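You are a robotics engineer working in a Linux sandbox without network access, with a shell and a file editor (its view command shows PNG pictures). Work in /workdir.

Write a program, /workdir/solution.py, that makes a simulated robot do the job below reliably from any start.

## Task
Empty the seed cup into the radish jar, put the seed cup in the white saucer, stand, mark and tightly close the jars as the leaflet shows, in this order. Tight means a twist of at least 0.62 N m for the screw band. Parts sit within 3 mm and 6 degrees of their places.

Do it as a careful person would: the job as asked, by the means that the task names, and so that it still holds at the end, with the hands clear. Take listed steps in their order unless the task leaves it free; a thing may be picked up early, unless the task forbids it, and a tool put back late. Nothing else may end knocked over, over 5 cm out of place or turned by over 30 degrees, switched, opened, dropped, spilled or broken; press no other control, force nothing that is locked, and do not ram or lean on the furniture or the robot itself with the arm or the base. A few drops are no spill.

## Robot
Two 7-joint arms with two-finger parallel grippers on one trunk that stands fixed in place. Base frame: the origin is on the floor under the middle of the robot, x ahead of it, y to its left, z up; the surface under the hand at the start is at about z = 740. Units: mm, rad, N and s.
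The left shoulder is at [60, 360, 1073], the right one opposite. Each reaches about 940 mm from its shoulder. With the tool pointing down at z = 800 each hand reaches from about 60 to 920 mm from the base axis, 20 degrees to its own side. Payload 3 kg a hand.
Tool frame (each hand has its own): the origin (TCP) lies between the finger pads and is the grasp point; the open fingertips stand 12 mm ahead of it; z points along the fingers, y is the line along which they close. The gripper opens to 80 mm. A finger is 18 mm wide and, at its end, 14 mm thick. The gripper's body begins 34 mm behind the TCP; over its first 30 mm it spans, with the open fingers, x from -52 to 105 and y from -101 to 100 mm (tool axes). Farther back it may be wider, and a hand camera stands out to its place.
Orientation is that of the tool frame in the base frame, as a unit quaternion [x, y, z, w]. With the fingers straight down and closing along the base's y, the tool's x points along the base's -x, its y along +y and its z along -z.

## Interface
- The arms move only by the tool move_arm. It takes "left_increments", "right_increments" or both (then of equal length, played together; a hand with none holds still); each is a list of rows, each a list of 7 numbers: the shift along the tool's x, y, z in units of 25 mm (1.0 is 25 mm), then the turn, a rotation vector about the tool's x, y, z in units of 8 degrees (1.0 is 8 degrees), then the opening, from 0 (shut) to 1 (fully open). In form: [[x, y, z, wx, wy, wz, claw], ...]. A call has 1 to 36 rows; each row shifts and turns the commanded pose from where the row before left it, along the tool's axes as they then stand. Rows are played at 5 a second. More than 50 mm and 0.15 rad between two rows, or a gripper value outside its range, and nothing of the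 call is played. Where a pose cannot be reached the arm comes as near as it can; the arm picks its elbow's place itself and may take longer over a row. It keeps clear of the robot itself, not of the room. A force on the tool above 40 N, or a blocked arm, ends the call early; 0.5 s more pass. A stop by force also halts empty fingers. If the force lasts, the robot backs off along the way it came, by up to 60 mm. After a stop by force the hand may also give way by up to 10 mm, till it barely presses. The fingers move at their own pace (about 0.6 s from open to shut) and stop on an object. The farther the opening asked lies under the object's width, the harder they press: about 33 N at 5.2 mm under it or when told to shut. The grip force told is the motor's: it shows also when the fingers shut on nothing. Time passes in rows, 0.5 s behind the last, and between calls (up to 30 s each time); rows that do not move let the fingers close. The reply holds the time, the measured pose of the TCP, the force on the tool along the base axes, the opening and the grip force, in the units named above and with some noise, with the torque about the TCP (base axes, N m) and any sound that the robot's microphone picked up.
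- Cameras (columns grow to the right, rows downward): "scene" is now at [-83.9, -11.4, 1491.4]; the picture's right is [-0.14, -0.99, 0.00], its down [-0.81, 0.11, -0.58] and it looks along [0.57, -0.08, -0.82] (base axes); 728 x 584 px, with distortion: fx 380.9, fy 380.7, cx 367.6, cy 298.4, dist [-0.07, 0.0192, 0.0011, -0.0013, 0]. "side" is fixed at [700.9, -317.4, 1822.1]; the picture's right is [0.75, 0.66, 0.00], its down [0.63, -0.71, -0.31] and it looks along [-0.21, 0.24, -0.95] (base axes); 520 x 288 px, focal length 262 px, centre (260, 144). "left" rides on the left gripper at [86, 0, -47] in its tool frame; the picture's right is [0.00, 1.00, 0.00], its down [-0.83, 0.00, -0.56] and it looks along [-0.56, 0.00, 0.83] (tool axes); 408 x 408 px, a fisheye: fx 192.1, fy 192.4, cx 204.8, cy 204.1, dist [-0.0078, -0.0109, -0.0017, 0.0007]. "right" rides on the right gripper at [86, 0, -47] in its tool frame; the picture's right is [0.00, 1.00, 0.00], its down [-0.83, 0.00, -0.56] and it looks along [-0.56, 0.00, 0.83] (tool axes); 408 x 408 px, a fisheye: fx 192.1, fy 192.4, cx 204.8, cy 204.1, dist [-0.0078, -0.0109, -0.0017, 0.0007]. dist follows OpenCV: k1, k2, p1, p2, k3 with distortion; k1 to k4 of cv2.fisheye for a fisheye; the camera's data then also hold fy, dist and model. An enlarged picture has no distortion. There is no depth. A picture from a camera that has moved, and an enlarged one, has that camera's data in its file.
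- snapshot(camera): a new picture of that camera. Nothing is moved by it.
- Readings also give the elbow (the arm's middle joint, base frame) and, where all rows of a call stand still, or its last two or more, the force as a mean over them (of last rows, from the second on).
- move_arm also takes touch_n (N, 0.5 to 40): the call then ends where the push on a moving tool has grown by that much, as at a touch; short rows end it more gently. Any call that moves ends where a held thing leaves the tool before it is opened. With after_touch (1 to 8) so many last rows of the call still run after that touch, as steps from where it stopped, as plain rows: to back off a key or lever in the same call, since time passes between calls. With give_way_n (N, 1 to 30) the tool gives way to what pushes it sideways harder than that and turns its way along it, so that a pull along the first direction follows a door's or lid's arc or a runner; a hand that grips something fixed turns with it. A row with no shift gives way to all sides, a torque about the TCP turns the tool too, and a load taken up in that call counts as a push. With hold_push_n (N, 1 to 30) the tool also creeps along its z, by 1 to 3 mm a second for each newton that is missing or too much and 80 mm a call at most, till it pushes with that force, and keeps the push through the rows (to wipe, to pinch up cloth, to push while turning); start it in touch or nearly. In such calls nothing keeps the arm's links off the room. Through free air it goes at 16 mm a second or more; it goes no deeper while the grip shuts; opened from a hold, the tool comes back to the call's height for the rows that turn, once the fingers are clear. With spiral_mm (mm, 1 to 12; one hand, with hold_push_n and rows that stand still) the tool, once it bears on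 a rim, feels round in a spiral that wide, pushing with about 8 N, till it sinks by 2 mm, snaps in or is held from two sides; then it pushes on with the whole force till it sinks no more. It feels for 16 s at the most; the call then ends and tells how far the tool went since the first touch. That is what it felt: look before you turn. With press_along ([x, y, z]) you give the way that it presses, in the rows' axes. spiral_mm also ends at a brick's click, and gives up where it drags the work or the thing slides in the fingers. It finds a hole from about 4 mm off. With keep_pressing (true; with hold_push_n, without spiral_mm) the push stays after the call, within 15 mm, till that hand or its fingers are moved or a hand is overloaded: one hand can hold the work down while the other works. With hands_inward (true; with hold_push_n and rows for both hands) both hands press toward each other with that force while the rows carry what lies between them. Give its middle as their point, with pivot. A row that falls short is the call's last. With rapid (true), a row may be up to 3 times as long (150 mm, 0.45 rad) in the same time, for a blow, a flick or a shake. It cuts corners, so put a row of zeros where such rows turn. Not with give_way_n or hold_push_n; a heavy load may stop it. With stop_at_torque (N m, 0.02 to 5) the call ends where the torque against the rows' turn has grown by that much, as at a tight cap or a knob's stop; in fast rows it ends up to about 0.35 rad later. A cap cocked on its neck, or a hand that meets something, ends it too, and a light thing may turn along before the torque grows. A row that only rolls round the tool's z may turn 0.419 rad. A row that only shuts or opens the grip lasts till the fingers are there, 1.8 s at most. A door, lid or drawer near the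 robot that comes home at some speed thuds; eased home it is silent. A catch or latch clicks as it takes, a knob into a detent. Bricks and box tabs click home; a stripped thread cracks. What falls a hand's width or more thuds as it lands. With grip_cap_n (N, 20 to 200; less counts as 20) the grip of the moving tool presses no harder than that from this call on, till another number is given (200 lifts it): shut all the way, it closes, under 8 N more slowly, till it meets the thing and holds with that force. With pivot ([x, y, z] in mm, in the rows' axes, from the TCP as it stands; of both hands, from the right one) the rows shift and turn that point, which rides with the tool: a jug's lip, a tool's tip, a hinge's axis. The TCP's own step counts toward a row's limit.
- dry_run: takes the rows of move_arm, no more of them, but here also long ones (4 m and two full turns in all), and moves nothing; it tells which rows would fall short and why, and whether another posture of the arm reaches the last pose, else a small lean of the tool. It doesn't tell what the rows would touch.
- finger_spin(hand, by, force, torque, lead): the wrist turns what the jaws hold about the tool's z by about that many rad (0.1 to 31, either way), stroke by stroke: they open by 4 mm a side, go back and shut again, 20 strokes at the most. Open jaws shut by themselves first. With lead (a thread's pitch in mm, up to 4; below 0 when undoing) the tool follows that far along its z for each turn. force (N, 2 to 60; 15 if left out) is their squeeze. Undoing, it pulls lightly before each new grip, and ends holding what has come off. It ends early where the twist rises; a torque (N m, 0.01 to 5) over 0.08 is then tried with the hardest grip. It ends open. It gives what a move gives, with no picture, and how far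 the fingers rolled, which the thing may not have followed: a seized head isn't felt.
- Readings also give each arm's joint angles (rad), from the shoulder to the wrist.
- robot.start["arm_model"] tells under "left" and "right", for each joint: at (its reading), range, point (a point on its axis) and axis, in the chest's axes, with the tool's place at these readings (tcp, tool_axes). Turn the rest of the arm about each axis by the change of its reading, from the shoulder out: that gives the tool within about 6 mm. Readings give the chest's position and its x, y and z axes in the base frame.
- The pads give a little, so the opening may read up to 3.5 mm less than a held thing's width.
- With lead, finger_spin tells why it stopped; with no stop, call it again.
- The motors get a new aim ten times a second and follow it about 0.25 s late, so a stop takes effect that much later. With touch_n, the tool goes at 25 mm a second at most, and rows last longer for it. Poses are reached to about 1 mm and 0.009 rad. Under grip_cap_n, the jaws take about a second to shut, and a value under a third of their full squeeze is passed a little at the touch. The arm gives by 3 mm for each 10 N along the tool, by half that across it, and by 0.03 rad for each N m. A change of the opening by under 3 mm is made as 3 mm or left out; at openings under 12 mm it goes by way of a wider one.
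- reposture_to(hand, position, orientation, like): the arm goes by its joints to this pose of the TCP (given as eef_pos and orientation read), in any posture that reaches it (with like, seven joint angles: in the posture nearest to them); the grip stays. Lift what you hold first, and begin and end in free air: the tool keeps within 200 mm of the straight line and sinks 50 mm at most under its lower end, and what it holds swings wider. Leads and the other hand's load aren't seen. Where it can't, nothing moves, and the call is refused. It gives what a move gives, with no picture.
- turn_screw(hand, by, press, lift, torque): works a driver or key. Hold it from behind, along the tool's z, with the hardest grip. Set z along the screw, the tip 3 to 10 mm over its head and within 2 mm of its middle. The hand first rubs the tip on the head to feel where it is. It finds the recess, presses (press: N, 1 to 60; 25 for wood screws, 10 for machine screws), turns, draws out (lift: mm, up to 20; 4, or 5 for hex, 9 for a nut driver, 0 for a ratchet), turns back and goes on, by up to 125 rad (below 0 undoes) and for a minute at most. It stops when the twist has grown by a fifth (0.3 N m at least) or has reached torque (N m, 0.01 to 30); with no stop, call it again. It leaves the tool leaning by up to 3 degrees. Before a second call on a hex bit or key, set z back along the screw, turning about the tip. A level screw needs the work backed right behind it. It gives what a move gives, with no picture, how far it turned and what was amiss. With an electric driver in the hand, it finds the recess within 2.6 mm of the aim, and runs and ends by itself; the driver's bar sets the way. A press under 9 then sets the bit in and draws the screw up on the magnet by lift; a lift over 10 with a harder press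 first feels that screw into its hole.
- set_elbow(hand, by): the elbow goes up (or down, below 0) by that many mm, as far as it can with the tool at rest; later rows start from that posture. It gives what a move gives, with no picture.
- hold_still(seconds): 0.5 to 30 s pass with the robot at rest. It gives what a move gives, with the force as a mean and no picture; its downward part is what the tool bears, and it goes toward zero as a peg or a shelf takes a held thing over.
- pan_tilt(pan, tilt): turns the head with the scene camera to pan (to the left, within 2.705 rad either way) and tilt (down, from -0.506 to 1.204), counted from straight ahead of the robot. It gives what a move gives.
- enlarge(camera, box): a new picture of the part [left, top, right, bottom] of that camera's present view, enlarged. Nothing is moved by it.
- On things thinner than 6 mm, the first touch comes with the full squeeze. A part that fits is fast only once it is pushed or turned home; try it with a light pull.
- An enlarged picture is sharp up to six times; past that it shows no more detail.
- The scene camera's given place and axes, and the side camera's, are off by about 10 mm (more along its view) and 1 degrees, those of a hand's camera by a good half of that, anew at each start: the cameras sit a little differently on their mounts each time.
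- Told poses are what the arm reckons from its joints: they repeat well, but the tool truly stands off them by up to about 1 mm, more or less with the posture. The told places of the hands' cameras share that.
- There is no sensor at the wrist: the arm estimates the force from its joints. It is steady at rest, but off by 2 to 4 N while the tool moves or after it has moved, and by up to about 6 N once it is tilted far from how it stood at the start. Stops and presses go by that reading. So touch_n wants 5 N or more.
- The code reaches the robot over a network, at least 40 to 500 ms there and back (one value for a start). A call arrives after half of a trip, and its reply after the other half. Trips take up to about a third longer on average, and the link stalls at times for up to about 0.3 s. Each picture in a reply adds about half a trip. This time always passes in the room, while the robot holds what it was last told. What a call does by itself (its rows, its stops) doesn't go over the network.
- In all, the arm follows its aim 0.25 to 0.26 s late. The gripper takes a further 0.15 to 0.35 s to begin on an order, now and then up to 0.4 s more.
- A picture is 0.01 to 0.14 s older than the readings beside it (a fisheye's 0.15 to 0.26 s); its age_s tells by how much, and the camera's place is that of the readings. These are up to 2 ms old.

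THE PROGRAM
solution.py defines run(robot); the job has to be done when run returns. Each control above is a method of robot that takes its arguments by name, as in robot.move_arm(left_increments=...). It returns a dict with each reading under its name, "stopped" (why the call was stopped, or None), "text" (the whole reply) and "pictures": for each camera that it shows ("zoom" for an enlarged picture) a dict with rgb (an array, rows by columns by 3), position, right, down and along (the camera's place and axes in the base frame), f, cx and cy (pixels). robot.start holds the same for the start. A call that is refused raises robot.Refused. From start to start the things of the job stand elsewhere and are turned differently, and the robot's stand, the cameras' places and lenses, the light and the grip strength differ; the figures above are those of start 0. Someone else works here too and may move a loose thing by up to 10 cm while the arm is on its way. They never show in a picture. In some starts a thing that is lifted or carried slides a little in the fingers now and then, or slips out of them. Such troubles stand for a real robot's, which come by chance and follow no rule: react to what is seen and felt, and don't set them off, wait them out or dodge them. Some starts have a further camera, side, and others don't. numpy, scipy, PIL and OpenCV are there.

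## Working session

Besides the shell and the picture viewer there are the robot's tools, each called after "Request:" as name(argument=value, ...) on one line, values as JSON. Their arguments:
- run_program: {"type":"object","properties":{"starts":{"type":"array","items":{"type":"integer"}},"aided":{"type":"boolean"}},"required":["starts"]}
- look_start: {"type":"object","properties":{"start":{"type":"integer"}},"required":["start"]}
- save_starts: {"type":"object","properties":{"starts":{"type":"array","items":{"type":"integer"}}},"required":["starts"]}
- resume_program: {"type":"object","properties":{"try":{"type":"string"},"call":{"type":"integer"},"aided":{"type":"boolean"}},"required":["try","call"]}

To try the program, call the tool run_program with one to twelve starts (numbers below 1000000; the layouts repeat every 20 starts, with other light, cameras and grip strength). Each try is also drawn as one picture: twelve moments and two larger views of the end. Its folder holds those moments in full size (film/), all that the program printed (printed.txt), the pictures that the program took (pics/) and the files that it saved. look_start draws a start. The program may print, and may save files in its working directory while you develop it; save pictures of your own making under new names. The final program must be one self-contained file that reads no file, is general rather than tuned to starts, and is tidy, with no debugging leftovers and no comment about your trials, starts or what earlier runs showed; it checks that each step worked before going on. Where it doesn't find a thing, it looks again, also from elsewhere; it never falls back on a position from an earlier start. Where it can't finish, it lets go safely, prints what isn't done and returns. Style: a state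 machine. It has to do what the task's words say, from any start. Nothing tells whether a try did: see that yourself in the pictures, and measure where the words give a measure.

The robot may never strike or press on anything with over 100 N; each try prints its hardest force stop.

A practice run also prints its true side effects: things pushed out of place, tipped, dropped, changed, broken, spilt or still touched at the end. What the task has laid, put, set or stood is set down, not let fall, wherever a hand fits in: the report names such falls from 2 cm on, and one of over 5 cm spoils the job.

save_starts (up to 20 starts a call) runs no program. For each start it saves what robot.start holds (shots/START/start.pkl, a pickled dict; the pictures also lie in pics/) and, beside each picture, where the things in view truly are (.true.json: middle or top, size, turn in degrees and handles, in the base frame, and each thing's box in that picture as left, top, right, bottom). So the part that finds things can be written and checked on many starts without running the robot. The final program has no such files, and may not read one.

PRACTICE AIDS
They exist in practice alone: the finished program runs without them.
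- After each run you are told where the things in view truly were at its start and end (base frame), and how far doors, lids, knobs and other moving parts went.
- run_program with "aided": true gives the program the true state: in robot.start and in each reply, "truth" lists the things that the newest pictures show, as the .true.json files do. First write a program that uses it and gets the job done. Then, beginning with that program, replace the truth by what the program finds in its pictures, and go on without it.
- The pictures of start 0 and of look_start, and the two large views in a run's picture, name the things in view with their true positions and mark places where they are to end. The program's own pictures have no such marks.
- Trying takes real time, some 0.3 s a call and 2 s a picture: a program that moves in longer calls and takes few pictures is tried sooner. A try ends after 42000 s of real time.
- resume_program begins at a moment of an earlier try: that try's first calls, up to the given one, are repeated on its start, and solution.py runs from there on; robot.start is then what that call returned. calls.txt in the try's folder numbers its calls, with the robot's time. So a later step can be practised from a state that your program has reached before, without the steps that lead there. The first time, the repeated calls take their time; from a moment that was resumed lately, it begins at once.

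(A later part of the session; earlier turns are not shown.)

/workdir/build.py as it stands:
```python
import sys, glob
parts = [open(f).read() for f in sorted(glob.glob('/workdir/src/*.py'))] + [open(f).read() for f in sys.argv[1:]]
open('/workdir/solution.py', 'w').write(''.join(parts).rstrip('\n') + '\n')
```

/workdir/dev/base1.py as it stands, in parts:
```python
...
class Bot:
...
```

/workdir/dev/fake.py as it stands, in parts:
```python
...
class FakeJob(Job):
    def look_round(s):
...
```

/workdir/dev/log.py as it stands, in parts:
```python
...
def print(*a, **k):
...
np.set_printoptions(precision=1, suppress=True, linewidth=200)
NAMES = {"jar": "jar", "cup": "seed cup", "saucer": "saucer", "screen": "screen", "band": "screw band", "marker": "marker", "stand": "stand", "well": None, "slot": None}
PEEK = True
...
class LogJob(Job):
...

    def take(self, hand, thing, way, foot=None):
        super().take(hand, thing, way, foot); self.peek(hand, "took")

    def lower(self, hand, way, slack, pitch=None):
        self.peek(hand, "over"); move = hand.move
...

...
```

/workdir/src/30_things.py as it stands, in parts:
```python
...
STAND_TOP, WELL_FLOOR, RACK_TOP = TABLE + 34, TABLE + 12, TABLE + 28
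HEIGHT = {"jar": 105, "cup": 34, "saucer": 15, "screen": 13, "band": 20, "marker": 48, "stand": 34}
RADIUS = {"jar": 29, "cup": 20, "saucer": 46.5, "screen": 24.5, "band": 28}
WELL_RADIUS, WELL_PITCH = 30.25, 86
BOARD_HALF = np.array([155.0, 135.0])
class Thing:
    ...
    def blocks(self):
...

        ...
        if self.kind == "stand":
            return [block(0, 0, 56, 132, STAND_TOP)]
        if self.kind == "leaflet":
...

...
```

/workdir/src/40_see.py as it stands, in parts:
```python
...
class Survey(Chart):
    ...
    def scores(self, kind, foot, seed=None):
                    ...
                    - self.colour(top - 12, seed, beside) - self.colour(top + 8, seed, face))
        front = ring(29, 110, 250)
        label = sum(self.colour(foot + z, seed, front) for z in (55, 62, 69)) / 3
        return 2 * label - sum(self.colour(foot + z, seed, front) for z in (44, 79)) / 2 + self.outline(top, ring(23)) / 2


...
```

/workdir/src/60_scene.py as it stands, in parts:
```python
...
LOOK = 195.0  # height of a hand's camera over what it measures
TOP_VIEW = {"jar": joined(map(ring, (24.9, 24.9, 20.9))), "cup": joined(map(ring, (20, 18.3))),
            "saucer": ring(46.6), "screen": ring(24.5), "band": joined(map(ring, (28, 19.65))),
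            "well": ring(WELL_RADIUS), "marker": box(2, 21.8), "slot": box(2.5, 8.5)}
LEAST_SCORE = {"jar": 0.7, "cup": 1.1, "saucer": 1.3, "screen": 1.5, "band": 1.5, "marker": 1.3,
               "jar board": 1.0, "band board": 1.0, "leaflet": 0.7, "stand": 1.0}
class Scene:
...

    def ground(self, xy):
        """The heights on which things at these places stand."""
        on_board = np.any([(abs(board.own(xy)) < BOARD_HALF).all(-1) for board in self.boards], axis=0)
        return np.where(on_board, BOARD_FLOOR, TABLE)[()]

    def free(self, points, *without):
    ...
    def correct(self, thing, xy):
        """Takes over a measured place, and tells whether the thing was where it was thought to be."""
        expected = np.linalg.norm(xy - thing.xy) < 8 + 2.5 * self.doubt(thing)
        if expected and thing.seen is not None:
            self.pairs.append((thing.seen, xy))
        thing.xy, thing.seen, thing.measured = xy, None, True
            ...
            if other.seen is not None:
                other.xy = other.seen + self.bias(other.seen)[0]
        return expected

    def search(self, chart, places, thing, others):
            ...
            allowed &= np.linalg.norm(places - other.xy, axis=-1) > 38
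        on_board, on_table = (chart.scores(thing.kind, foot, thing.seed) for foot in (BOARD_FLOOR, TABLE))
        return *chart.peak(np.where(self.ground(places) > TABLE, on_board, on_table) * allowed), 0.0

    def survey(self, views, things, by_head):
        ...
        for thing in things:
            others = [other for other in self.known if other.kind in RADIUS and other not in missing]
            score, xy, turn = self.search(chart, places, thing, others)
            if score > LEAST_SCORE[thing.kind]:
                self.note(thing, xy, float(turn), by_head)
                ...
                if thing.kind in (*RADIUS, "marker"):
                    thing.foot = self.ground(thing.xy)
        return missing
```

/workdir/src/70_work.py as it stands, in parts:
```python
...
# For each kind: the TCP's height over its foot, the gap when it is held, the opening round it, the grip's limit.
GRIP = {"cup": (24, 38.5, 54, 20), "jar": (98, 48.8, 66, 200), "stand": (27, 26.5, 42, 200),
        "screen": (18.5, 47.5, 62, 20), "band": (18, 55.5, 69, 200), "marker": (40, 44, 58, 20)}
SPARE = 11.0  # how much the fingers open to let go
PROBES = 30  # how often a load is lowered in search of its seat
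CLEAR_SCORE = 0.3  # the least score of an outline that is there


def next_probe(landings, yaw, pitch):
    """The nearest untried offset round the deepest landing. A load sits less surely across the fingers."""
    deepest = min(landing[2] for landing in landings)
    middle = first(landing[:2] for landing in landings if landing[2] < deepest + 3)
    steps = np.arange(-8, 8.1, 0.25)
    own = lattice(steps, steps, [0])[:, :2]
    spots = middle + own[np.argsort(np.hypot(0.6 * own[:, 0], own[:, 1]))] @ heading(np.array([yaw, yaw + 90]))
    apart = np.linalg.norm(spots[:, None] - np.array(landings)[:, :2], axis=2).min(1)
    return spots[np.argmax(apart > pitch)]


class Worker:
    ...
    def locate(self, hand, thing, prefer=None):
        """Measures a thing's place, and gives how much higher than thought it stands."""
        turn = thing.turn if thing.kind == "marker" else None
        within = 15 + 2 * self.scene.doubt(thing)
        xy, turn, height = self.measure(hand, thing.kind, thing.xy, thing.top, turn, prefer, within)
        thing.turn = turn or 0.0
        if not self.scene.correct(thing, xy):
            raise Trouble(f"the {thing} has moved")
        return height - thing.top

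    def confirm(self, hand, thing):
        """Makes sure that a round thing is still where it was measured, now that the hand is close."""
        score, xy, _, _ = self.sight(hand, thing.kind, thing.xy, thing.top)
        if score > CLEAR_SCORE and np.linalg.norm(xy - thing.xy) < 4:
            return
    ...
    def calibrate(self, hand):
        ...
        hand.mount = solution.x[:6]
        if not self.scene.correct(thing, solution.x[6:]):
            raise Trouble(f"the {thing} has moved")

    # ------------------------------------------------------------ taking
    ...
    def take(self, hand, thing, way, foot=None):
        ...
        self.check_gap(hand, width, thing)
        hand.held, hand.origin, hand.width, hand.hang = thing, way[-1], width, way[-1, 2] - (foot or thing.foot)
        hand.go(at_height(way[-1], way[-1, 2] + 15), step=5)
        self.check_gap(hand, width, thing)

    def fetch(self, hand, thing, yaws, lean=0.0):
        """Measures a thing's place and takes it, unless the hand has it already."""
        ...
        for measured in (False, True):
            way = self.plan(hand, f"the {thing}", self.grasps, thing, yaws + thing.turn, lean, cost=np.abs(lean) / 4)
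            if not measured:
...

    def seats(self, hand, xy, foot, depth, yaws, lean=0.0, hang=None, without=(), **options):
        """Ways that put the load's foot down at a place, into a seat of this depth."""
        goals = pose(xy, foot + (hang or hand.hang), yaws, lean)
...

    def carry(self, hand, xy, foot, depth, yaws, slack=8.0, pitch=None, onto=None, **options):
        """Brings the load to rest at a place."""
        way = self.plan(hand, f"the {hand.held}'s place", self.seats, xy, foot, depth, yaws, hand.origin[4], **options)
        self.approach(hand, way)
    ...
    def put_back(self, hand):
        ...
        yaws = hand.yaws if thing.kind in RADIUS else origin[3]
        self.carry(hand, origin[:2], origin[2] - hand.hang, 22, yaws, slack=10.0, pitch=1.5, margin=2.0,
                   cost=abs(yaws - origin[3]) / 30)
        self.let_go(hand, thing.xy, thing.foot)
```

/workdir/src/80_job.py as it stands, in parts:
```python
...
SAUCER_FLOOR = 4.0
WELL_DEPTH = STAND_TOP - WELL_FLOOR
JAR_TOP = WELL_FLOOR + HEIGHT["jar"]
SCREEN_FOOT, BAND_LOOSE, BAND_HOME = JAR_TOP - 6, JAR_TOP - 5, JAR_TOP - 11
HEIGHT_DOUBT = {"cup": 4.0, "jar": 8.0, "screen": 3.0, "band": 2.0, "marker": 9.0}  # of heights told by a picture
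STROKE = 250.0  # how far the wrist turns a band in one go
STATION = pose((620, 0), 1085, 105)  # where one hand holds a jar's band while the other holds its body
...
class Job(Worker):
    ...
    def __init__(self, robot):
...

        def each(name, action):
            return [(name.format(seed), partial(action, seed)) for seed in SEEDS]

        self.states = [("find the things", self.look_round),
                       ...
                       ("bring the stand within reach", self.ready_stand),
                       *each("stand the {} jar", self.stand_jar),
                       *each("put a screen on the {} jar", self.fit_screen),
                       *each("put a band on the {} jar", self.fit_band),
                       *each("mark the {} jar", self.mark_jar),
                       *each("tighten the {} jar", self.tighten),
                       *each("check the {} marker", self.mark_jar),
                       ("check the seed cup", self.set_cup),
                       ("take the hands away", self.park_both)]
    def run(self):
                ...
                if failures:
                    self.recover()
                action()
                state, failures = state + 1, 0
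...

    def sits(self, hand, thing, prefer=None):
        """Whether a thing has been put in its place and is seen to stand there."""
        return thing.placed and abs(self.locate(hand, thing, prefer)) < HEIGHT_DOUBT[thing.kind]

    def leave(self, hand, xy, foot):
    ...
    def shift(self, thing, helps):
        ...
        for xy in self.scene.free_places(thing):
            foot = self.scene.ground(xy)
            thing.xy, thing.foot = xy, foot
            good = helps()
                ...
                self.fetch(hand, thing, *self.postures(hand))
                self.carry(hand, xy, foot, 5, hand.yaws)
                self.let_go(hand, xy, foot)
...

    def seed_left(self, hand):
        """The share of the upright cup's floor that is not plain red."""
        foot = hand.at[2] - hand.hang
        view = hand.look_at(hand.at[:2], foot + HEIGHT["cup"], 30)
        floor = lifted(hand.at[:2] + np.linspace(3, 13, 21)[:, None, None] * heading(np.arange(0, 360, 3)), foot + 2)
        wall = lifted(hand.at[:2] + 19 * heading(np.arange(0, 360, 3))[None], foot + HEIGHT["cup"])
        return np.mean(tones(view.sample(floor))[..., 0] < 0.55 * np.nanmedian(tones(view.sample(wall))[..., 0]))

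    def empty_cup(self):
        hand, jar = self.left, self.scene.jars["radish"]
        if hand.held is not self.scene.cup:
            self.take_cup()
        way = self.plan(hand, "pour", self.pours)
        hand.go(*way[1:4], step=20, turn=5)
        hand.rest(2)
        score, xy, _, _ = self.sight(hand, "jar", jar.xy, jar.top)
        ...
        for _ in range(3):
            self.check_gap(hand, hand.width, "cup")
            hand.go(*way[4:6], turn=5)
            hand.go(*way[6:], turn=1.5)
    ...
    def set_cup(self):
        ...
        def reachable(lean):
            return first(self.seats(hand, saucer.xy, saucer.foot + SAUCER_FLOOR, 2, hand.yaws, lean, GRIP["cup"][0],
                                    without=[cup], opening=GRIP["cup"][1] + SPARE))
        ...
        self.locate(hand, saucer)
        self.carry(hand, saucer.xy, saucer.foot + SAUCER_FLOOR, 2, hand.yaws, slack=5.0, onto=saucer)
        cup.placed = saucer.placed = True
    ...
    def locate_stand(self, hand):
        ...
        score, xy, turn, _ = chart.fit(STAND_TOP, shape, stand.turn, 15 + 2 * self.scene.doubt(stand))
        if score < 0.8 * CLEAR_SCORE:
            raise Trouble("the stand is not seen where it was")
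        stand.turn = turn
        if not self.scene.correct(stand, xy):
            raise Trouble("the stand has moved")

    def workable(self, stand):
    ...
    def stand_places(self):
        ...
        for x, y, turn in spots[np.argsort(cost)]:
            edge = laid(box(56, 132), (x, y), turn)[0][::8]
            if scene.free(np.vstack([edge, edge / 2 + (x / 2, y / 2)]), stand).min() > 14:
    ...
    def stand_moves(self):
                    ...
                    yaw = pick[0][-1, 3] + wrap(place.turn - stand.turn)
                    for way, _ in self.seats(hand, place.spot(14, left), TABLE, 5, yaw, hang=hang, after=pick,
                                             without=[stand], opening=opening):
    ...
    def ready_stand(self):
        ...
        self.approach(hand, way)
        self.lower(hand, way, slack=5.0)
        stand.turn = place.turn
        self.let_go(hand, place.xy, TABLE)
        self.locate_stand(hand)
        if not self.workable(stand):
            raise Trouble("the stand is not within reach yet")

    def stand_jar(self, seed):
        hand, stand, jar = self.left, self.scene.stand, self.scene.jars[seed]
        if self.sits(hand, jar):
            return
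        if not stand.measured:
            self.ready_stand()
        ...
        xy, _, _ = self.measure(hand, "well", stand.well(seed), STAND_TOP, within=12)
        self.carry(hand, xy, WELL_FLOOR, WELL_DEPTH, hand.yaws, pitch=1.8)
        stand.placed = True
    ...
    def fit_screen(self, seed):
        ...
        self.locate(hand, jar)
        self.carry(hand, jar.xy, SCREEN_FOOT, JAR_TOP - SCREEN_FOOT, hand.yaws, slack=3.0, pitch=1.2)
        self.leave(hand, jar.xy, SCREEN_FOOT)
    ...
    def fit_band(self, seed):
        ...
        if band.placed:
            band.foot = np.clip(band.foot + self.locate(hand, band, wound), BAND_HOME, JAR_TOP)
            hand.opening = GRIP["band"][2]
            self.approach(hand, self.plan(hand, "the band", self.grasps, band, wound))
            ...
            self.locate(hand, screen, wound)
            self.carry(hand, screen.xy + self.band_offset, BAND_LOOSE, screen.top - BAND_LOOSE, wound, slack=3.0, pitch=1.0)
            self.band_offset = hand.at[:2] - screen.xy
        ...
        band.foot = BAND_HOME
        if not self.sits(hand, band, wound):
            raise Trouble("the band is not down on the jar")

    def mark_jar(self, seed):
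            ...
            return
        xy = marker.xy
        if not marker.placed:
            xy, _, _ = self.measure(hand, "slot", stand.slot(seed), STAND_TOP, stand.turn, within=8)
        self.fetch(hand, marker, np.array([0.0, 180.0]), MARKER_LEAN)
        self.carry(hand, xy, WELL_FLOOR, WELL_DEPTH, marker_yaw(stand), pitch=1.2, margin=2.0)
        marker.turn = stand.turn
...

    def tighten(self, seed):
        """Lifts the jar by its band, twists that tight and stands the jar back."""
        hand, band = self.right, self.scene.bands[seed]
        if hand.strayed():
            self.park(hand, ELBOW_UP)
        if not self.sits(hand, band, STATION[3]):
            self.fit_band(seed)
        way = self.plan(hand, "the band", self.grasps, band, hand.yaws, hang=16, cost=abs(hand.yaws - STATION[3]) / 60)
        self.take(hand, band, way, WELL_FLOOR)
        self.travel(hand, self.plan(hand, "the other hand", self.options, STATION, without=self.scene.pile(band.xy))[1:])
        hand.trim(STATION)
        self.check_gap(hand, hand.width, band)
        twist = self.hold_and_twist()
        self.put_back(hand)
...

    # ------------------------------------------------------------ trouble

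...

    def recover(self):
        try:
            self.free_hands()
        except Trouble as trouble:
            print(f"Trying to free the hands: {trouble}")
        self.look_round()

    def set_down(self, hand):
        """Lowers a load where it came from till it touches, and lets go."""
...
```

```bash
cd /workdir; cat > /tmp/t4.py <<'E'
import sys; sys.path.insert(0,'dev'); sys.path.insert(0,'.')
from views import *
from solution import *
items=[]
for r in (45,46,47,48):
    for v in views(f'019_start{r}'):
        if v['tag'] in('took','over') and v['kind'] in ('cup','band','screen'):
            view=View(v['pic']).corrected(v['mount']); k=v['kind']
            z=v['at'][2]-v['hang']+HEIGHT[k]
            if k=='band' and v['hang']>50: z=v['at'][2]+4
            s,xy,_,sc=Closeup(view,v['at'][:2],RADIUS[k]+12).fit(z,TOP_VIEW[k],None,8)
            top=view.at+(lifted(xy,z)-view.at)/sc
            A=heading(np.array([v['goal'][3],v['goal'][3]+90]))
            t=v['true'][0]
            print(r,v['n'],v['tag'],k,round(s,2),'plane',(A@(xy-v['at'][:2])).round(1),'3d',(A@(top[:2]-v['at'][:2])).round(1),round(top[2]-z,1),'true',(A@(t[:2]-v['at'][:2])).round(1),round(t[2]+HEIGHT[k]/2-z,1))
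E
python3 /tmp/t4.py | awk 'NR%2==0' | head -50
```

```text
45 73 over cup 0.85 plane [0.  0.3] 3d [0.1 0.3] -0.6 true [-1.  0.] -0.2
45 132 over cup 0.85 plane [0.2 0.3] 3d [0.3 0.3] -1.0 true [-1.8  0.1] -0.3
45 191 over cup 0.85 plane [0.  0.3] 3d [0.1 0.3] -0.6 true [-1.4 -0.4] 0.5
45 250 over cup 0.85 plane [-0.5  0.4] 3d [-0.4  0.4] -0.5 true [-2.4 -0.3] -0.2
45 309 over cup 0.86 plane [-0.3  0.6] 3d [-0.2  0.6] -0.6 true [-2.2 -0.4] 0.4
46 64 over cup 0.86 plane [ 1.8 -1.8] 3d [ 1.8 -1.8] -0.3 true [0.3 0.2] 0.1
46 105 over cup 0.8 plane [ 1.5 -1.2] 3d [ 0.5 -1.2] 0.5 true [-0.4 -0.3] 0.6
46 330 over screen 0.71 plane [ 4.  -0.5] 3d [ 0.2 -0.4] 2.1 true [-0.6  0.4] -0.2
46 359 over screen 0.73 plane [ 5.8 -0.6] 3d [ 1.1 -0.5] 2.5 true [ 0.4 -0.3] 0.6
46 388 over screen 0.67 plane [ 5.4 -0.3] 3d [ 0.2 -0.2] 2.8 true [-0.3  0.5] 0.8
46 415 over band 0.33 plane [ 7.1 -1.1] 3d [12.  -1.3] -2.2 true [0.6 1. ] 1.5
46 475 over band 0.71 plane [8.2 0.1] 3d [0.5 0.3] 3.3 true [-0.6 -0.2] 1.3
46 527 over band 0.77 plane [8.2 0.7] 3d [1.7 0.9] 2.8 true [-0.2  0.8] 0.1
46 697 took band 0.78 plane [ 8.3 -0.1] 3d [2.1 0.1] 2.7 true [0.2 0.1] 0.4
46 728 over band 0.77 plane [5.8 0.1] 3d [-0.4  0.3] 2.7 true [-1.4  0.4] 0.6
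46 914 over band 0.72 plane [ 4.6 -0.7] 3d [ 1.1 -0.6] 1.5 true [-0.6 -0. ] -0.8
46 986 over band 0.69 plane [ 6.7 -0.5] 3d [ 1.5 -0.3] 2.1 true [ 0.4 -0.3] -0.2
46 1050 over band 0.65 plane [ 6.1 -0.4] 3d [ 1.3 -0.3] 2.0 true [ 0.1 -0.7] -1.4
47 70 over cup 0.84 plane [ 0.2 -0.4] 3d [ 0.4 -0.5] -1.2 true [-0.8 -0.1] 0.3
47 129 over cup 0.84 plane [ 0.7 -0.6] 3d [ 1.  -0.8] -1.5 true [-0.5  0. ] 0.2
47 184 over cup 0.86 plane [ 0.7 -0.4] 3d [ 0.9 -0.5] -1.3 true [-0.3  0.3] 0.2
47 374 over screen 0.62 plane [ 3.9 -0.5] 3d [ 0.8 -0.6] 2.4 true [ 0.2 -0.4] 0.8
47 403 over screen 0.59 plane [ 3.6 -0.6] 3d [ 2.2 -0.7] 1.1 true [-0.2  0.4] 0.2
47 432 over screen 0.65 plane [ 5.7 -1.2] 3d [ 2.7 -1.3] 2.3 true [ 1.2 -0.5] 0.8
47 462 over band 0.74 plane [ 6.1 -0.6] 3d [ 2.6 -0.8] 2.4 true [0.1 0.1] -0.5
47 544 over band 0.71 plane [ 7.1 -0.2] 3d [ 1.9 -0.4] 3.5 true [-0.6 -0. ] 1.7
47 625 took band 0.76 plane [ 5.5 -0.8] 3d [ 0.6 -1. ] 3.2 true [ 0.5 -0.2] 0.3
47 763 took band 0.81 plane [4.1 0.1] 3d [ 0.5 -0.1] 2.4 true [-0.1  0.3] -0.2
47 847 took band 0.78 plane [3.4 0.2] 3d [0.5 0.1] 2.0 true [-0.5  0.2] -0.5
47 896 took band 0.73 plane [4.  0.1] 3d [ 0.8 -0. ] 2.2 true [0.  0.1] -0.9
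48 68 took cup 0.83 plane [ 0.1 -0.6] 3d [ 0.  -0.6] 0.2 true [-1. -0.] 0.2
```

```bash
cd /workdir; cp -r src /tmp/src_v2; python3 - <<'E'
import re
def sub(f, a, b, n=1):
    s=open(f).read(); assert s.count(a)>=1, (f,a); 
    if n==1: assert s.count(a)==1,(f,a,s.count(a))
    open(f,'w').write(s.replace(a,b))
T='src/30_things.py'
sub(T,'''HEIGHT = {"jar": 105, "cup": 34, "saucer": 15, "screen": 13, "band": 20, "marker": 48, "stand": 34}
RADIUS = {"jar": 29, "cup": 20, "saucer": 46.5, "screen": 24.5, "band": 28}
WELL_RADIUS, WELL_PITCH = 30.25, 86''','''HEIGHT = {"jar": 105, "closed jar": 114, "cup": 34, "saucer": 15, "screen": 13, "band": 20, "marker": 48, "stand": 34}
RADIUS = {"jar": 29, "closed jar": 29, "cup": 20, "saucer": 46.5, "screen": 24.5, "band": 28}
LABEL_TOP = 76.5  # over a jar's foot
WELL_RADIUS, WELL_PITCH = 30.25, 86
STAND_HALF = np.array([56.0, 132.0])''')
sub(T,'block(0, 0, 56, 132, STAND_TOP)','block(0, 0, *STAND_HALF, STAND_TOP)')
S='src/40_see.py'
sub(S,'box(56, 132)','box(*STAND_HALF)')
sub(S,'''        front = ring(29, 110, 250)
        label = sum(self.colour(foot + z, seed, front) for z in (55, 62, 69)) / 3
        return 2 * label - sum(self.colour(foot + z, seed, front) for z in (44, 79)) / 2 + self.outline(top, ring(23)) / 2''',
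'''        front = ring(29, 110, 250)
        label = sum(self.colour(foot + z, seed, front) for z in (55, 62, 69)) / 3
        mouth = self.outline(top, ring(23 if kind == "jar" else 28))
        return 2 * label - sum(self.colour(foot + z, seed, front) for z in (44, 79)) / 2 + mouth / 2''')
C='src/60_scene.py'
sub(C,'''TOP_VIEW = {"jar": joined(map(ring, (24.9, 24.9, 20.9))), "cup": joined(map(ring, (20, 18.3))),
            "saucer": ring(46.6), "screen": ring(24.5), "band": joined(map(ring, (28, 19.65))),
            "well": ring(WELL_RADIUS), "marker": box(2, 21.8), "slot": box(2.5, 8.5)}
LEAST_SCORE = {"jar": 0.7, "cup": 1.1,''','''TOP_VIEW = {"jar": joined(map(ring, (24.9, 24.9, 20.9))), "label": ring(29.2), "cup": joined(map(ring, (20, 18.3))),
            "saucer": ring(46.6), "screen": ring(24.5), "band": joined(map(ring, (28, 19.65))),
            "well": ring(WELL_RADIUS), "marker": box(2, 21.8), "slot": box(2.5, 8.5)}
TOP_VIEW["closed jar"] = TOP_VIEW["band"]
LEAST_SCORE = {"jar": 0.7, "closed jar": 0.7, "cup": 1.1,''')
sub(C,'''    def ground(self, xy):
        """The heights on which things at these places stand."""
        on_board = np.any([(abs(board.own(xy)) < BOARD_HALF).all(-1) for board in self.boards], axis=0)
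        return np.where(on_board, BOARD_FLOOR, TABLE)[()]
''','''    def ground(self, xy, thing):
        """The heights on which a thing would stand at these places."""
        on_board = np.any([(abs(board.own(xy)) < BOARD_HALF).all(-1) for board in self.boards], axis=0)
        on_stand = (abs(self.stand.own(xy)) < STAND_HALF).all(-1)
        in_well = np.any([np.linalg.norm(xy - self.stand.well(seed), axis=-1) < 20 for seed in SEEDS], axis=0)
        fits = thing.kind in ("jar", "closed jar", "cup")
        return np.select([in_well & fits, on_stand, on_board], [WELL_FLOOR, STAND_TOP, BOARD_FLOOR], TABLE)[()]

    def close(self, seed):
        """A jar with its screen and its band counts as one thing from now on."""
        jar = self.jars[seed]
        jar.kind, jar.xy = "closed jar", self.bands[seed].xy
        self.known = [thing for thing in self.known if thing not in (self.screens[seed], self.bands[seed])]
''')
sub(C,'''        """Takes over a measured place, and tells whether the thing was where it was thought to be."""
        expected = np.linalg.norm(xy - thing.xy) < 8 + 2.5 * self.doubt(thing)
        if expected and thing.seen is not None:
''','''        """Takes over a measured place, and learns the head camera's error from it."""
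        if thing.seen is not None and np.linalg.norm(xy - thing.xy) < 8 + 2.5 * self.doubt(thing):
''')
sub(C,'''                other.xy = other.seen + self.bias(other.seen)[0]
        return expected
''','''                other.xy = other.seen + self.bias(other.seen)[0]
''')
sub(C,'''        on_board, on_table = (chart.scores(thing.kind, foot, thing.seed) for foot in (BOARD_FLOOR, TABLE))
        return *chart.peak(np.where(self.ground(places) > TABLE, on_board, on_table) * allowed), 0.0
''','''        feet = self.ground(places, thing)
        scores = sum(chart.scores(thing.kind, foot, thing.seed) * (feet == foot) for foot in np.unique(feet))
        return *chart.peak(scores * allowed), 0.0
''')
sub(C,'thing.foot = self.ground(thing.xy)','thing.foot = self.ground(thing.xy, thing)')
W='src/70_work.py'
sub(W,'''GRIP = {"cup": (24, 38.5, 54, 20), "jar": (98, 48.8, 66, 200), "stand": (27, 26.5, 42, 200),
        "screen": (18.5, 47.5, 62, 20), "band": (18, 55.5, 69, 200), "marker": (40, 44, 58, 20)}
SPARE = 11.0  # how much the fingers open to let go
PROBES = 30  # how often a load is lowered in search of its seat
CLEAR_SCORE = 0.3  # the least score of an outline that is there


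def next_probe(landings, yaw, pitch):
    """The nearest untried offset round the deepest landing. A load sits less surely across the fingers."""
    deepest = min(landing[2] for landing in landings)
    middle = first(landing[:2] for landing in landings if landing[2] < deepest + 3)
    steps = np.arange(-8, 8.1, 0.25)
    own = lattice(steps, steps, [0])[:, :2]
    spots = middle + own[np.argsort(np.hypot(0.6 * own[:, 0], own[:, 1]))] @ heading(np.array([yaw, yaw + 90]))
    apart = np.linalg.norm(spots[:, None] - np.array(landings)[:, :2], axis=2).min(1)
    return spots[np.argmax(apart > pitch)]
''','''GRIP = {"cup": (24, 38.5, 54, 20), "jar": (98, 48.8, 66, 200), "closed jar": (110, 55.5, 69, 200),
        "stand": (27, 26.5, 42, 200), "screen": (18.5, 47.5, 62, 20), "band": (18, 55.5, 69, 200),
        "marker": (40, 44, 58, 20)}
HEIGHT_DOUBT = {"cup": 4.0, "saucer": 4.0, "jar": 8.0, "closed jar": 3.0, "screen": 3.0, "band": 2.0, "marker": 9.0}
SPARE = 11.0  # how much the fingers open to let go
SLIDE = 16.0  # how far a load may have slid down in the fingers
PROBES = 20  # how often a load is lowered in search of its seat
CLEAR_SCORE = 0.35  # the least score of an outline that is there


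def next_probe(landings, yaw, pitch):
    """The offset nearest to the deepest landings that was not tried lately.

    The search is widest across the fingers, where a load sits least surely.
    """
    landings = np.array(landings)
    middle = landings[landings[:, 2] < landings[:, 2].min() + 2.5, :2].mean(0)
    steps = np.arange(-8, 8.1, 0.25)
    own = lattice(steps, steps, [0])[:, :2]
    spots = middle + own[np.argsort(np.hypot(0.6 * own[:, 0], own[:, 1]))] @ heading(np.array([yaw, yaw + 90]))
    apart = np.linalg.norm(spots[:, None] - landings[-10:, :2], axis=2).min(1)
    return spots[np.argmax(apart > pitch)]
''')
sub(W,'''        """Measures a thing's place, and gives how much higher than thought it stands."""
        turn = thing.turn if thing.kind == "marker" else None
        within = 15 + 2 * self.scene.doubt(thing)
        xy, turn, height = self.measure(hand, thing.kind, thing.xy, thing.top, turn, prefer, within)
        thing.turn = turn or 0.0
        if not self.scene.correct(thing, xy):
            raise Trouble(f"the {thing} has moved")
        return height - thing.top
''','''        """Measures a thing's place, and tells whether it stands as high as was thought."""
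        turn = thing.turn if thing.kind == "marker" else None
        within = 18 + 2 * self.scene.doubt(thing)
        xy, turn, height = self.measure(hand, thing.kind, thing.xy, thing.top, turn, prefer, within)
        thing.turn = turn or 0.0
        self.scene.correct(thing, xy)
        if abs(height - thing.top) < HEIGHT_DOUBT[thing.kind]:
            return True
        thing.foot = max(height - HEIGHT[thing.kind], self.scene.ground(xy, thing))
        return False
''')
sub(W,'''        score, xy, _, _ = self.sight(hand, thing.kind, thing.xy, thing.top)
        if score > CLEAR_SCORE and''','''        kind, z = ("label", thing.foot + LABEL_TOP) if thing.kind == "jar" else (thing.kind, thing.top)
        score, xy, _, _ = self.sight(hand, kind, thing.xy, z)
        if score > CLEAR_SCORE and''')
sub(W,'''        if not self.scene.correct(thing, solution.x[6:]):
            raise Trouble(f"the {thing} has moved")
''','''        self.scene.correct(thing, solution.x[6:])
''')
sub(W,'def take(self, hand, thing, way, foot=None):','def take(self, hand, thing, way):')
sub(W,'''way[-1, 2] - (foot or thing.foot)
''','''way[-1, 2] - thing.foot
        thing.placed = False
''')
sub(W,'''    def fetch(self, hand, thing, yaws, lean=0.0):''','''    def fetch(self, hand, thing, yaws, lean=0.0, cost=0.0):''')
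sub(W,'cost=np.abs(lean) / 4)','cost=cost + np.abs(lean) / 4)')
sub(W,'''    def seats(self, hand, xy, foot, depth, yaws, lean=0.0, hang=None, without=(), **options):
        """Ways that put the load's foot down at a place, into a seat of this depth."""''','''    def seats(self, hand, xy, foot, yaws, lean=0.0, depth=SLIDE, hang=None, without=(), **options):
        """Ways that put the load's foot down at a place, the last part straight down over this depth."""''')
sub(W,'def lower(self, hand, way, slack, pitch=None):','def lower(self, hand, way, slack=SLIDE, pitch=None):')
sub(W,'''    def carry(self, hand, xy, foot, depth, yaws, slack=8.0, pitch=None, onto=None, **options):
        """Brings the load to rest at a place."""
        way = self.plan(hand, f"the {hand.held}'s place", self.seats, xy, foot, depth, yaws, hand.origin[4], **options)''',
'''    def carry(self, hand, xy, foot, yaws, slack=SLIDE, pitch=None, onto=None, **options):
        """Brings the load to rest at a place."""
        way = self.plan(hand, f"the {hand.held}'s place", self.seats, xy, foot, yaws, hand.origin[4], **options)''')
sub(W,'''        self.carry(hand, origin[:2], origin[2] - hand.hang, 22, yaws, slack=10.0, pitch=1.5, margin=2.0,
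                   cost=abs(yaws - origin[3]) / 30)''','''        self.carry(hand, origin[:2], thing.foot, yaws, pitch=1.5, depth=WELL_DEPTH, margin=2.0,
                   cost=abs(yaws - origin[3]) / 30)''')
sub(T,'''LABEL_TOP =''','''WELL_DEPTH = STAND_TOP - WELL_FLOOR
LABEL_TOP =''')
J='src/80_job.py'
sub(J,'''WELL_DEPTH = STAND_TOP - WELL_FLOOR
''','')
sub(J,'''HEIGHT_DOUBT = {"cup": 4.0, "jar": 8.0, "screen": 3.0, "band": 2.0, "marker": 9.0}  # of heights told by a picture
''','')
sub(J,'''        def each(name, action):
            return [(name.format(seed), partial(action, seed)) for seed in SEEDS]
''','''        def each(*steps):
            return [(name.format(seed), partial(action, seed)) for seed in SEEDS for name, action in steps]
''')
sub(J,'''                       *each("stand the {} jar", self.stand_jar),
                       *each("put a screen on the {} jar", self.fit_screen),
                       *each("put a band on the {} jar", self.fit_band),
                       *each("mark the {} jar", self.mark_jar),
                       *each("tighten the {} jar", self.tighten),
                       *each("check the {} marker", self.mark_jar),
''','''                       *each(("stand the {} jar", self.stand_jar)),
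                       *each(("put a screen on the {} jar", self.fit_screen)),
                       *each(("put a band on the {} jar", self.fit_band)),
                       *each(("mark the {} jar", self.mark_jar)),
                       *each(("tighten the {} jar", self.tighten), ("stand the {} jar back", self.stand_jar)),
                       *each(("check the {} marker", self.mark_jar)),
''')
sub(J,'''        return thing.placed and abs(self.locate(hand, thing, prefer)) < HEIGHT_DOUBT[thing.kind]
''','''        if not thing.placed:
            return False
        thing.placed = False
        thing.placed = self.locate(hand, thing, prefer)
        return thing.placed
''')
sub(J,'''            foot = self.scene.ground(xy)
''','''            foot = self.scene.ground(xy, thing)
''')
sub(J,'self.carry(hand, xy, foot, 5, hand.yaws)','self.carry(hand, xy, foot, hand.yaws)')
sub(J,'''    def seed_left(self, hand):
        """The share of the upright cup's floor that is not plain red."""
        foot = hand.at[2] - hand.hang
        view = hand.look_at(hand.at[:2], foot + HEIGHT["cup"], 30)
        floor = lifted(hand.at[:2] + np.linspace(3, 13, 21)[:, None, None] * heading(np.arange(0, 360, 3)), foot + 2)
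        wall = lifted(hand.at[:2] + 19 * heading(np.arange(0, 360, 3))[None], foot + HEIGHT["cup"])
        return np.mean(tones(view.sample(floor))[..., 0] < 0.55 * np.nanmedian(tones(view.sample(wall))[..., 0]))
''','''    def seed_left(self, hand):
        """The share of the upright cup's floor that shows dark specks."""
        middle, foot = hand.at[:2], hand.at[2] - hand.hang
        chart = Closeup(hand.look_at(middle, foot + HEIGHT["cup"], 30), middle, 20, 0.25)
        red = cv2.GaussianBlur(chart.layer(foot + 2)[..., 0], (0, 0), 1.0)
        specks = cv2.morphologyEx(red, cv2.MORPH_BLACKHAT, np.ones((13, 13), np.uint8))
        return np.mean(specks[chart.near(middle, 12)] > 0.3)

    def check_cup(self, hand):
        """Makes sure that the cup's rim is where the grip should hold it."""
        rim = hand.at[2] - hand.hang + HEIGHT["cup"]
        score, xy, _, height = self.sight(hand, "cup", hand.at[:2], rim)
        if score < CLEAR_SCORE or np.linalg.norm(xy - hand.at[:2]) > 4.5 or abs(height - rim) > HEIGHT_DOUBT["cup"]:
            raise Trouble("the cup has slid in the fingers")
''')
sub(J,'''            self.check_gap(hand, hand.width, "cup")
            hand.go(*way[4:6], turn=5)''','''            self.check_cup(hand)
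            hand.go(*way[4:6], turn=5)''')
sub(J,'saucer.foot + SAUCER_FLOOR, 2, hand.yaws, lean, GRIP["cup"][0],','saucer.foot + SAUCER_FLOOR, hand.yaws, lean, hang=GRIP["cup"][0],')
sub(J,'saucer.foot + SAUCER_FLOOR, 2, hand.yaws, slack=5.0, onto=saucer)','saucer.foot + SAUCER_FLOOR, hand.yaws, onto=saucer)')
sub(J,'''        if not self.scene.correct(stand, xy):
            raise Trouble("the stand has moved")
''','''        self.scene.correct(stand, xy)
''')
sub(J,'if score < 0.8 * CLEAR_SCORE:','if score < 0.7 * CLEAR_SCORE:')
sub(J,'box(56, 132)','box(*STAND_HALF)')
sub(J,'TABLE, 5, yaw, hang=hang','TABLE, yaw, hang=hang')
sub(J,'''        self.lower(hand, way, slack=5.0)
''','''        self.lower(hand, way)
''')
sub(J,'''        if not self.workable(stand):
            raise Trouble("the stand is not within reach yet")
''','''        if np.linalg.norm(stand.xy - place.xy) > 6 or abs(stand.turn - place.turn) > 3:
            raise Trouble("the stand has not come to its place")
''')
sub(J,'''        hand, stand, jar = self.left, self.scene.stand, self.scene.jars[seed]
        if self.sits(hand, jar):
            return
''','''        stand, jar = self.scene.stand, self.scene.jars[seed]
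        hand = self.left if jar.kind == "jar" else self.right
        jar.placed = not hand.held and jar.foot == WELL_FLOOR and np.linalg.norm(jar.xy - stand.well(seed)) < 20
        if self.sits(hand, jar):
            return
''')
sub(J,'self.carry(hand, xy, WELL_FLOOR, WELL_DEPTH, hand.yaws, pitch=1.8)','self.carry(hand, xy, WELL_FLOOR, hand.yaws, pitch=1.8, depth=WELL_DEPTH)')
sub(J,'self.carry(hand, jar.xy, SCREEN_FOOT, JAR_TOP - SCREEN_FOOT, hand.yaws, slack=3.0, pitch=1.2)','self.carry(hand, jar.xy, SCREEN_FOOT, hand.yaws, slack=3.0, pitch=1.2, depth=JAR_TOP - SCREEN_FOOT)')
sub(J,'''            band.foot = np.clip(band.foot + self.locate(hand, band, wound), BAND_HOME, JAR_TOP)
''','''            self.locate(hand, band, wound)
''')
sub(J,'self.carry(hand, screen.xy + self.band_offset, BAND_LOOSE, screen.top - BAND_LOOSE, wound, slack=3.0, pitch=1.0)',
'''self.carry(hand, screen.xy + self.band_offset, BAND_LOOSE, wound, slack=3.0, pitch=1.0,
                       depth=screen.top - BAND_LOOSE)''')
sub(J,'''        if not self.sits(hand, band, wound):
            raise Trouble("the band is not down on the jar")
''','''        if not self.locate(hand, band, wound):
            raise Trouble("the band is not down on the jar")
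        self.scene.close(seed)
''')
sub(J,'self.carry(hand, xy, WELL_FLOOR, WELL_DEPTH, marker_yaw(stand), pitch=1.2, margin=2.0)','self.carry(hand, xy, WELL_FLOOR, marker_yaw(stand), pitch=1.2, depth=WELL_DEPTH, margin=2.0)')
s=open(J).read()
a=s.index('    def tighten(self, seed):'); b=s.index('    # ------------------------------------------------------------ trouble')
s=s[:a]+'''    def tighten(self, seed):
        """Lifts the jar by its band and twists that tight."""
        hand, jar = self.right, self.scene.jars[seed]
        self.fetch(hand, jar, hand.yaws, cost=abs(hand.yaws - STATION[3]) / 60)
        self.travel(hand, self.plan(hand, "the other hand", self.options, STATION)[1:])
        hand.trim(STATION)
        self.check_gap(hand, hand.width, jar)
        twist = self.hold_and_twist()
        if twist < TIGHT:
            raise Trouble(f"the twist was only {twist:.2f} N m")
        print(f"The {seed} jar's band took {twist:.2f} N m.")

'''+s[b:]
open(J,'w').write(s)
sub(J,'''    def recover(self):
        try:
            self.free_hands()
        except Trouble as trouble:
            print(f"Trying to free the hands: {trouble}")
        self.look_round()

''','')
sub(J,'''                    self.recover()
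''','''                    self.free_hands()
                    self.look_round()
''')
sub(J,'''        xy = marker.xy
        if not marker.placed:
            xy, _, _ = self.measure(hand, "slot", stand.slot(seed), STAND_TOP, stand.turn, within=8)
''','''        xy = marker.xy
        if np.linalg.norm(xy - stand.slot(seed)) > 20:
            xy, _, _ = self.measure(hand, "slot", stand.slot(seed), STAND_TOP, stand.turn, within=8)
''')
L='dev/log.py'
sub(L,'"well": None, "slot": None}','"well": None, "slot": None, "label": "jar", "closed jar": "screw band"}')
sub(L,'''    def take(self, hand, thing, way, foot=None):
        super().take(hand, thing, way, foot)''','''    def take(self, hand, thing, way):
        super().take(hand, thing, way)''')
sub(L,'def lower(self, hand, way, slack, pitch=None):','def lower(self, hand, way, slack=SLIDE, pitch=None):')
E
cat dev/fake.py; cat dev/ff.sh
```

```text
"""Kinematic stand-in: checks planning only. usage: fake.py layouts [jitter seed]"""
import sys, pickle, time, io, contextlib; sys.path.insert(0,'/workdir')
import solution as S
from solution import *
LAY = pickle.load(open('/workdir/dev/lay.pkl','rb'))
class Fake:
    class Refused(Exception): pass
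    def __init__(s, n):
        s.start = pickle.load(open(f'/workdir/shots/{n}/start.pkl','rb')); s.t = 0; s.calls = 0; s.spare = 9; s.tw = 0
        s.arm = {h: Arm(s.start, h) for h in ('left','right')}; s.q = {h: np.array(s.start[h+'_joint angles']) for h in s.arm}
        s.cmd = {h: (np.array(s.start[h+'_eef_pos']), Rotation.from_quat(s.start[h+'_orientation']).as_matrix()) for h in s.arm}; s.gap = dict(left=80., right=80.); s.width = {}
    def reply(s):
        r = dict(stopped=None, text=''); s.calls += 1
        for h in s.arm:
            p, R = s.cmd[h]; r.update({h+'_eef_pos': p, h+'_orientation': Rotation.from_matrix(R).as_quat(), h+'_joint angles': s.q[h], h+'_contact_force': [0,0,0], h+'_moment': [0,0,s.tw*(1 if h=='right' else -1)], h+'_finger_gap': s.gap[h]})
        return r
    def move_arm(s, left_increments=None, right_increments=None, **kw):
        for h, rows in (('left', left_increments), ('right', right_increments)):
            if not rows: continue
            assert len(rows) <= 36; p, R = s.cmd[h]; P = []
            for r in rows:
                r = np.array(r); a = np.linalg.norm(r[3:6])*np.radians(8)
                assert np.linalg.norm(r[:3])*25 <= 50 and (a <= 0.15 or (a <= 0.419 and not r[[0,1,2,3,4]].any())), r
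                p = p + R @ r[:3]*25; R = R @ Rotation.from_rotvec(r[3:6]*8, degrees=True).as_matrix()
                P.append([*p, bearing(R[:,1])-90, np.degrees(np.arctan2(-R[2,0], -R[2,2]))])
                if s.gap['left'] == 56.5: s.tw += r[5]*0.15
            tr, _, miss = s.arm[h].follow(s.q[h], np.array([P])); s.q[h] = tr[0,-1]; s.cmd[h] = (p, R); s.t += len(rows)*0.2+0.7
            sp = np.minimum(tr-s.arm[h].limits[:,0], s.arm[h].limits[:,1]-tr)
            if sp.min() < 0.08 or miss.max() > 12: print('   LIMIT', s.state, h, np.round(P[-1]), sp.min((0,1)).round(2), miss.max().round())
            s.gap[h] = rows[-1][6]*80 if rows[-1][6] else (56.5 if P[-1][4] > 88 else s.width[h])

        return s.reply()
    def reposture_to(s, hand, position, orientation, like):
        s.cmd[hand] = (np.array(position), Rotation.from_quat(orientation).as_matrix()); R = s.cmd[hand][1]
        s.q[hand] = s.arm[hand].follow(np.array(like), np.array([[[*position, bearing(R[:,1])-90, 0]]*5]))[0][0,-1]; s.t += 2; return s.reply()
    def hold_still(s, seconds): s.t += seconds; return s.reply()
def jitter(L, seed):
    import copy; L = copy.deepcopy(L); rng = np.random.default_rng(seed)
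    items = [(L,'cup',20), (L,'saucer',47)] + [(L['jars'],k,29) for k in SEEDS] + [(L['screens'],k,25) for k in range(3)] + [(L['bands'],k,28) for k in range(3)]
    for d, k, r in [items[i] for i in rng.permutation(len(items))[:6]]:
        for _ in range(50):
            xy = np.array(d[k]) + rng.uniform(30,100)*heading(rng.uniform(0,360)); st = Thing('stand', *L['stand']); ok = room(lifted(xy[None], 741), st.blocks() + Thing('leaflet', *L['leaflet']).blocks()[:1] + Thing('band board', *L['band board']).blocks()[-1:]).min() > r+12
            ok &= all(np.linalg.norm(xy-e[j]) > r+q+12 for e, j, q in items if (e is not d or j != k)) and xy[0] > L['band board'][0][0]-165
            for b in ('jar board', 'band board'):
                o = (abs(Thing(b, *L[b]).own(xy)) - BOARD_HALF).max(); ok &= abs(o) > r-2
            if ok: d[k] = xy; break
    return L
class FakeJob(Job):
    def look_round(s):
        s.park_both(); sc, L = s.scene, s.L
        if sc.known: return
        for t in sc.fixtures + [sc.stand]: t.xy, t.turn = np.array(L[t.kind][0], float), L[t.kind][1]; sc.known.append(t)
        for t, xy in [(sc.saucer, L['saucer']), (sc.cup, L['cup'])] + [x for k, n in enumerate(SEEDS) for x in ((sc.jars[n], L['jars'][n]), (sc.markers[n], L['markers'][n]), (sc.screens[n], L['screens'][k]), (sc.bands[n], L['bands'][k]))]:
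            t.xy = np.array(xy, float); t.foot = sc.ground(t.xy); t.turn = L['band board'][1] if t.kind == 'marker' else 0.; sc.known.append(t)
    def calibrate(s, hand): pass
    def sight(s, hand, kind, xy, z, turn=None, within=8.): return 1, xy, turn, z
    def seed_left(s, hand): return 0
    def locate_stand(s, hand): s.hover(hand, s.scene.stand.xy, STAND_TOP+100); s.scene.stand.measured = True
    def lower(s, hand, way, slack, pitch=None): hand.go(way[-1])
    def take(s, hand, thing, way, foot=None):
        s.robot.width[hand.name] = GRIP[thing.kind][1]; s.notes.append(f'{thing}:{way[-1,3]:.0f}' + (f'/{way[-1,4]:.0f}' if way[-1,4] else '')); super().take(hand, thing, way, foot)
def trial(n, seed=None):
    r = Fake(n); j = FakeJob(r); j.L = LAY[n] if seed is None else jitter(LAY[n], seed*100+n); j.notes = []; t0 = time.time()
    def wrapped(name, f):
        def g(): r.state = name; f()
        return g
    j.states = [(a, wrapped(a, b)) for a, b in j.states]
    out = io.StringIO()
    with contextlib.redirect_stdout(out): j.run()
    lines = [l[:130] for l in dict.fromkeys(out.getvalue().split('\n')) if l.startswith(('Try', 'Done', '   LIMIT'))]; lines = lines[:1] + lines[1:][-1:]
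    st = j.scene.stand; print(n, f'{r.t:.0f}s {r.calls} calls cpu {time.time()-t0:.0f}', 'stand', j.L['stand'], '->', st.xy.round(), round(st.turn), j.notes[:-15], *lines, flush=True)
if __name__ == '__main__':
    for n in eval(sys.argv[1]): trial(n, int(sys.argv[2]) if len(sys.argv) > 2 else None)
def diag(arm, joints, ways, costs, shape, blocks, margin=5):
    poses = subdivide(ways, 25, 8); track, links, miss = arm.follow(joints, poses)
    sp = np.minimum(track - arm.limits[:, 0], arm.limits[:, 1] - track).min(1); f = lambda v: ' '.join(f'{x:4.0f}' for x in v)
    forearm = links[:, :, :1] + np.linspace(0, 0.6, 4)[:, None] * np.diff(links, axis=2); forearm = forearm[..., None, :] + 60 * np.vstack([np.eye(3), -np.eye(3)])
    for k, v in dict(yaw=ways[:,-1,3], stretch=arm.stretch(ways).max(1), clear=hand_room(poses[:,5:], shape, blocks).min(1), spare=100*sp.min(1), which=sp.argmin(1)+1, miss=miss.max(1), jump=100*np.abs(np.diff(track, axis=1)).max((1, 2)), arm=room(forearm, blocks).min((1,2,3))).items(): print(f'{k:8}', f(v))
    print(); return iter([])
def setup(n, seed=None):
    r = Fake(n); j = FakeJob(r); j.L = LAY[n] if seed is None else jitter(LAY[n], seed*100+n); j.notes = []; r.state = ''; j.look_round(); return j
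cd /workdir; python3 build.py
(OMP_NUM_THREADS=1 python3 dev/fake.py "range(0,20,2)" $1 > /tmp/a.txt 2>&1 & OMP_NUM_THREADS=1 python3 dev/fake.py "range(1,20,2)" $1 > /tmp/b.txt 2>&1; wait; cat /tmp/a.txt /tmp/b.txt | cut -c1-360)
```

```bash
cd /workdir; cat > dev/edit.py <<'E'
def sub(f, a, b, n=1):
    f={'H':'10_head','A':'20_arm','T':'30_things','S':'40_see','P':'50_plan','C':'60_scene','W':'70_work','J':'80_job'}.get(f) and '/workdir/src/'+{'H':'10_head','A':'20_arm','T':'30_things','S':'40_see','P':'50_plan','C':'60_scene','W':'70_work','J':'80_job'}[f]+'.py' or f
    s=open(f).read(); assert s.count(a)>=1, (f,a)
    if n==1: assert s.count(a)==1,(f,a,s.count(a))
    open(f,'w').write(s.replace(a,b))
E
python3 - <<'E'
import sys; sys.path.insert(0,'dev')
from edit import sub
sub('J','''        if not thing.placed:
            return False
        thing.placed = False
        thing.placed = self.locate(hand, thing, prefer)
        return thing.placed
''','''        return thing.placed and self.locate(hand, thing)
''')
sub('J','def sits(self, hand, thing, prefer=None):','def sits(self, hand, thing):')
sub('W','''        xy, turn, height = self.measure(hand, thing.kind, thing.xy, thing.top, turn, prefer, within)
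        thing.turn''','''        try:
            xy, turn, height = self.measure(hand, thing.kind, thing.xy, thing.top, turn, prefer, within)
        except Trouble:
            thing.placed = False
            raise
        thing.turn''')
sub('C','''            others = [other for other in self.known if other.kind in RADIUS and other not in missing]
''','''            others = [other for other in self.known if other.kind in RADIUS and other not in missing
                      and (thing, other) != (self.cup, self.saucer)]
''')
F='dev/fake.py'
sub(F,'sc.ground(t.xy)','sc.ground(t.xy, t)')
sub(F,'def lower(s, hand, way, slack, pitch=None)','def lower(s, hand, way, slack=0, pitch=None)')
sub(F,'def take(s, hand, thing, way, foot=None)','def take(s, hand, thing, way)')
sub(F,'super().take(hand, thing, way, foot)','super().take(hand, thing, way)')
E
nproc; time bash dev/ff.sh | cut -c1-260
```

```text
2
0 852s 496 calls cpu 7 stand ([697.0, -4.0], 8.0) -> [685.   0.] 0 ['cup:120/-50', 'stand:8'] Done.
2 820s 481 calls cpu 6 stand ([617.0, 8.0], 1.0) -> [617.   8.] 1 ['cup:-180/-50'] Done.
4 852s 495 calls cpu 7 stand ([620.0, 46.0], 63.0) -> [620.  46.] 63 ['radish jar:-60', 'cup:-75/-50'] Done.
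6 844s 495 calls cpu 6 stand ([683.0, -16.0], -3.0) -> [655.   0.] 0 ['cup:-120/-50', 'stand:-3'] Done.
8 900s 512 calls cpu 11 stand ([794.0, 59.0], 96.0) -> [685.  30.] 15 ['cup:90/-50', 'lentil jar:-60', 'stand:-84'] Done.
10 878s 512 calls cpu 8 stand ([709.0, -9.0], 26.0) -> [670. -15.] 0 ['radish jar:-90', 'cup:-135/-50', 'stand:26'] Done.
12 848s 496 calls cpu 6 stand ([614.0, 45.0], 5.0) -> [610.  60.] 0 ['cup:-30/-50', 'stand:5'] Done.
14 883s 513 calls cpu 12 stand ([613.0, 60.0], 82.0) -> [613.  60.] 82 ['cup:-90', 'radish jar:-60', 'cup:45/-50'] Done.
16 846s 496 calls cpu 6 stand ([705.0, 46.0], -4.0) -> [685.  30.] 15 ['cup:-60/-50', 'stand:-4'] Done.
18 890s 513 calls cpu 10 stand ([728.0, 39.0], -1.0) -> [685.  30.] 15 ['cup:105/-50', 'radish jar:-60', 'stand:-1'] Done.
1 877s 510 calls cpu 11 stand ([615.0, -37.0], 104.0) -> [610. -30.] 75 ['radish jar:-60', 'cup:120/-50', 'stand:-76'] Done.
3 855s 500 calls cpu 10 stand ([572.0, 3.0], -90.0) -> [580.   0.] 45 ['cup:-120/-50', 'stand:-90'] Done.
5 851s 497 calls cpu 14 stand ([556.0, -97.0], -90.0) -> [625. -45.] 0 ['cup:-60/-50', 'stand:-90'] Done.
7 853s 497 calls cpu 7 stand ([601.0, -6.0], -39.0) -> [610.   0.] 0 ['cup:-165/-50', 'stand:-39'] Done.
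9 841s 495 calls cpu 6 stand ([676.0, 48.0], 5.0) -> [670.  45.] 15 ['cup:-120/-50', 'stand:5'] Done.
11 836s 496 calls cpu 6 stand ([643.0, -5.0], -16.0) -> [640.   0.] 0 ['cup:-165/-50', 'stand:-16'] Done.
13 857s 497 calls cpu 8 stand ([776.0, 0.0], 63.0) -> [685.   0.] 0 ['cup:-180/-50', 'stand:-117'] Done.
15 832s 484 calls cpu 5 stand ([552.0, -12.0], 88.0) -> [552. -12.] 88 ['cup:75/-50'] Done.
17 862s 500 calls cpu 6 stand ([712.0, 35.0], -4.0) -> [670.  15.] 0 ['cup:-60/-50', 'stand:-4'] Done.
19 884s 512 calls cpu 17 stand ([598.0, -81.0], -113.0) -> [625. -45.] 0 ['cup:-120', 'cup:135/-50', 'stand:-113']    LIMIT mark the mung jar right [ 500. -400. 1120.   60.   -0.] [1.29 0.96 1.53 0.76 2.19 1.63 1.95] 40.0 Done.
real	1m31.131s
user	2m47.798s
sys	0m1.859s
```

```bash
cd /workdir
python3 build.py dev/log.py
```

```text
(no output)
```

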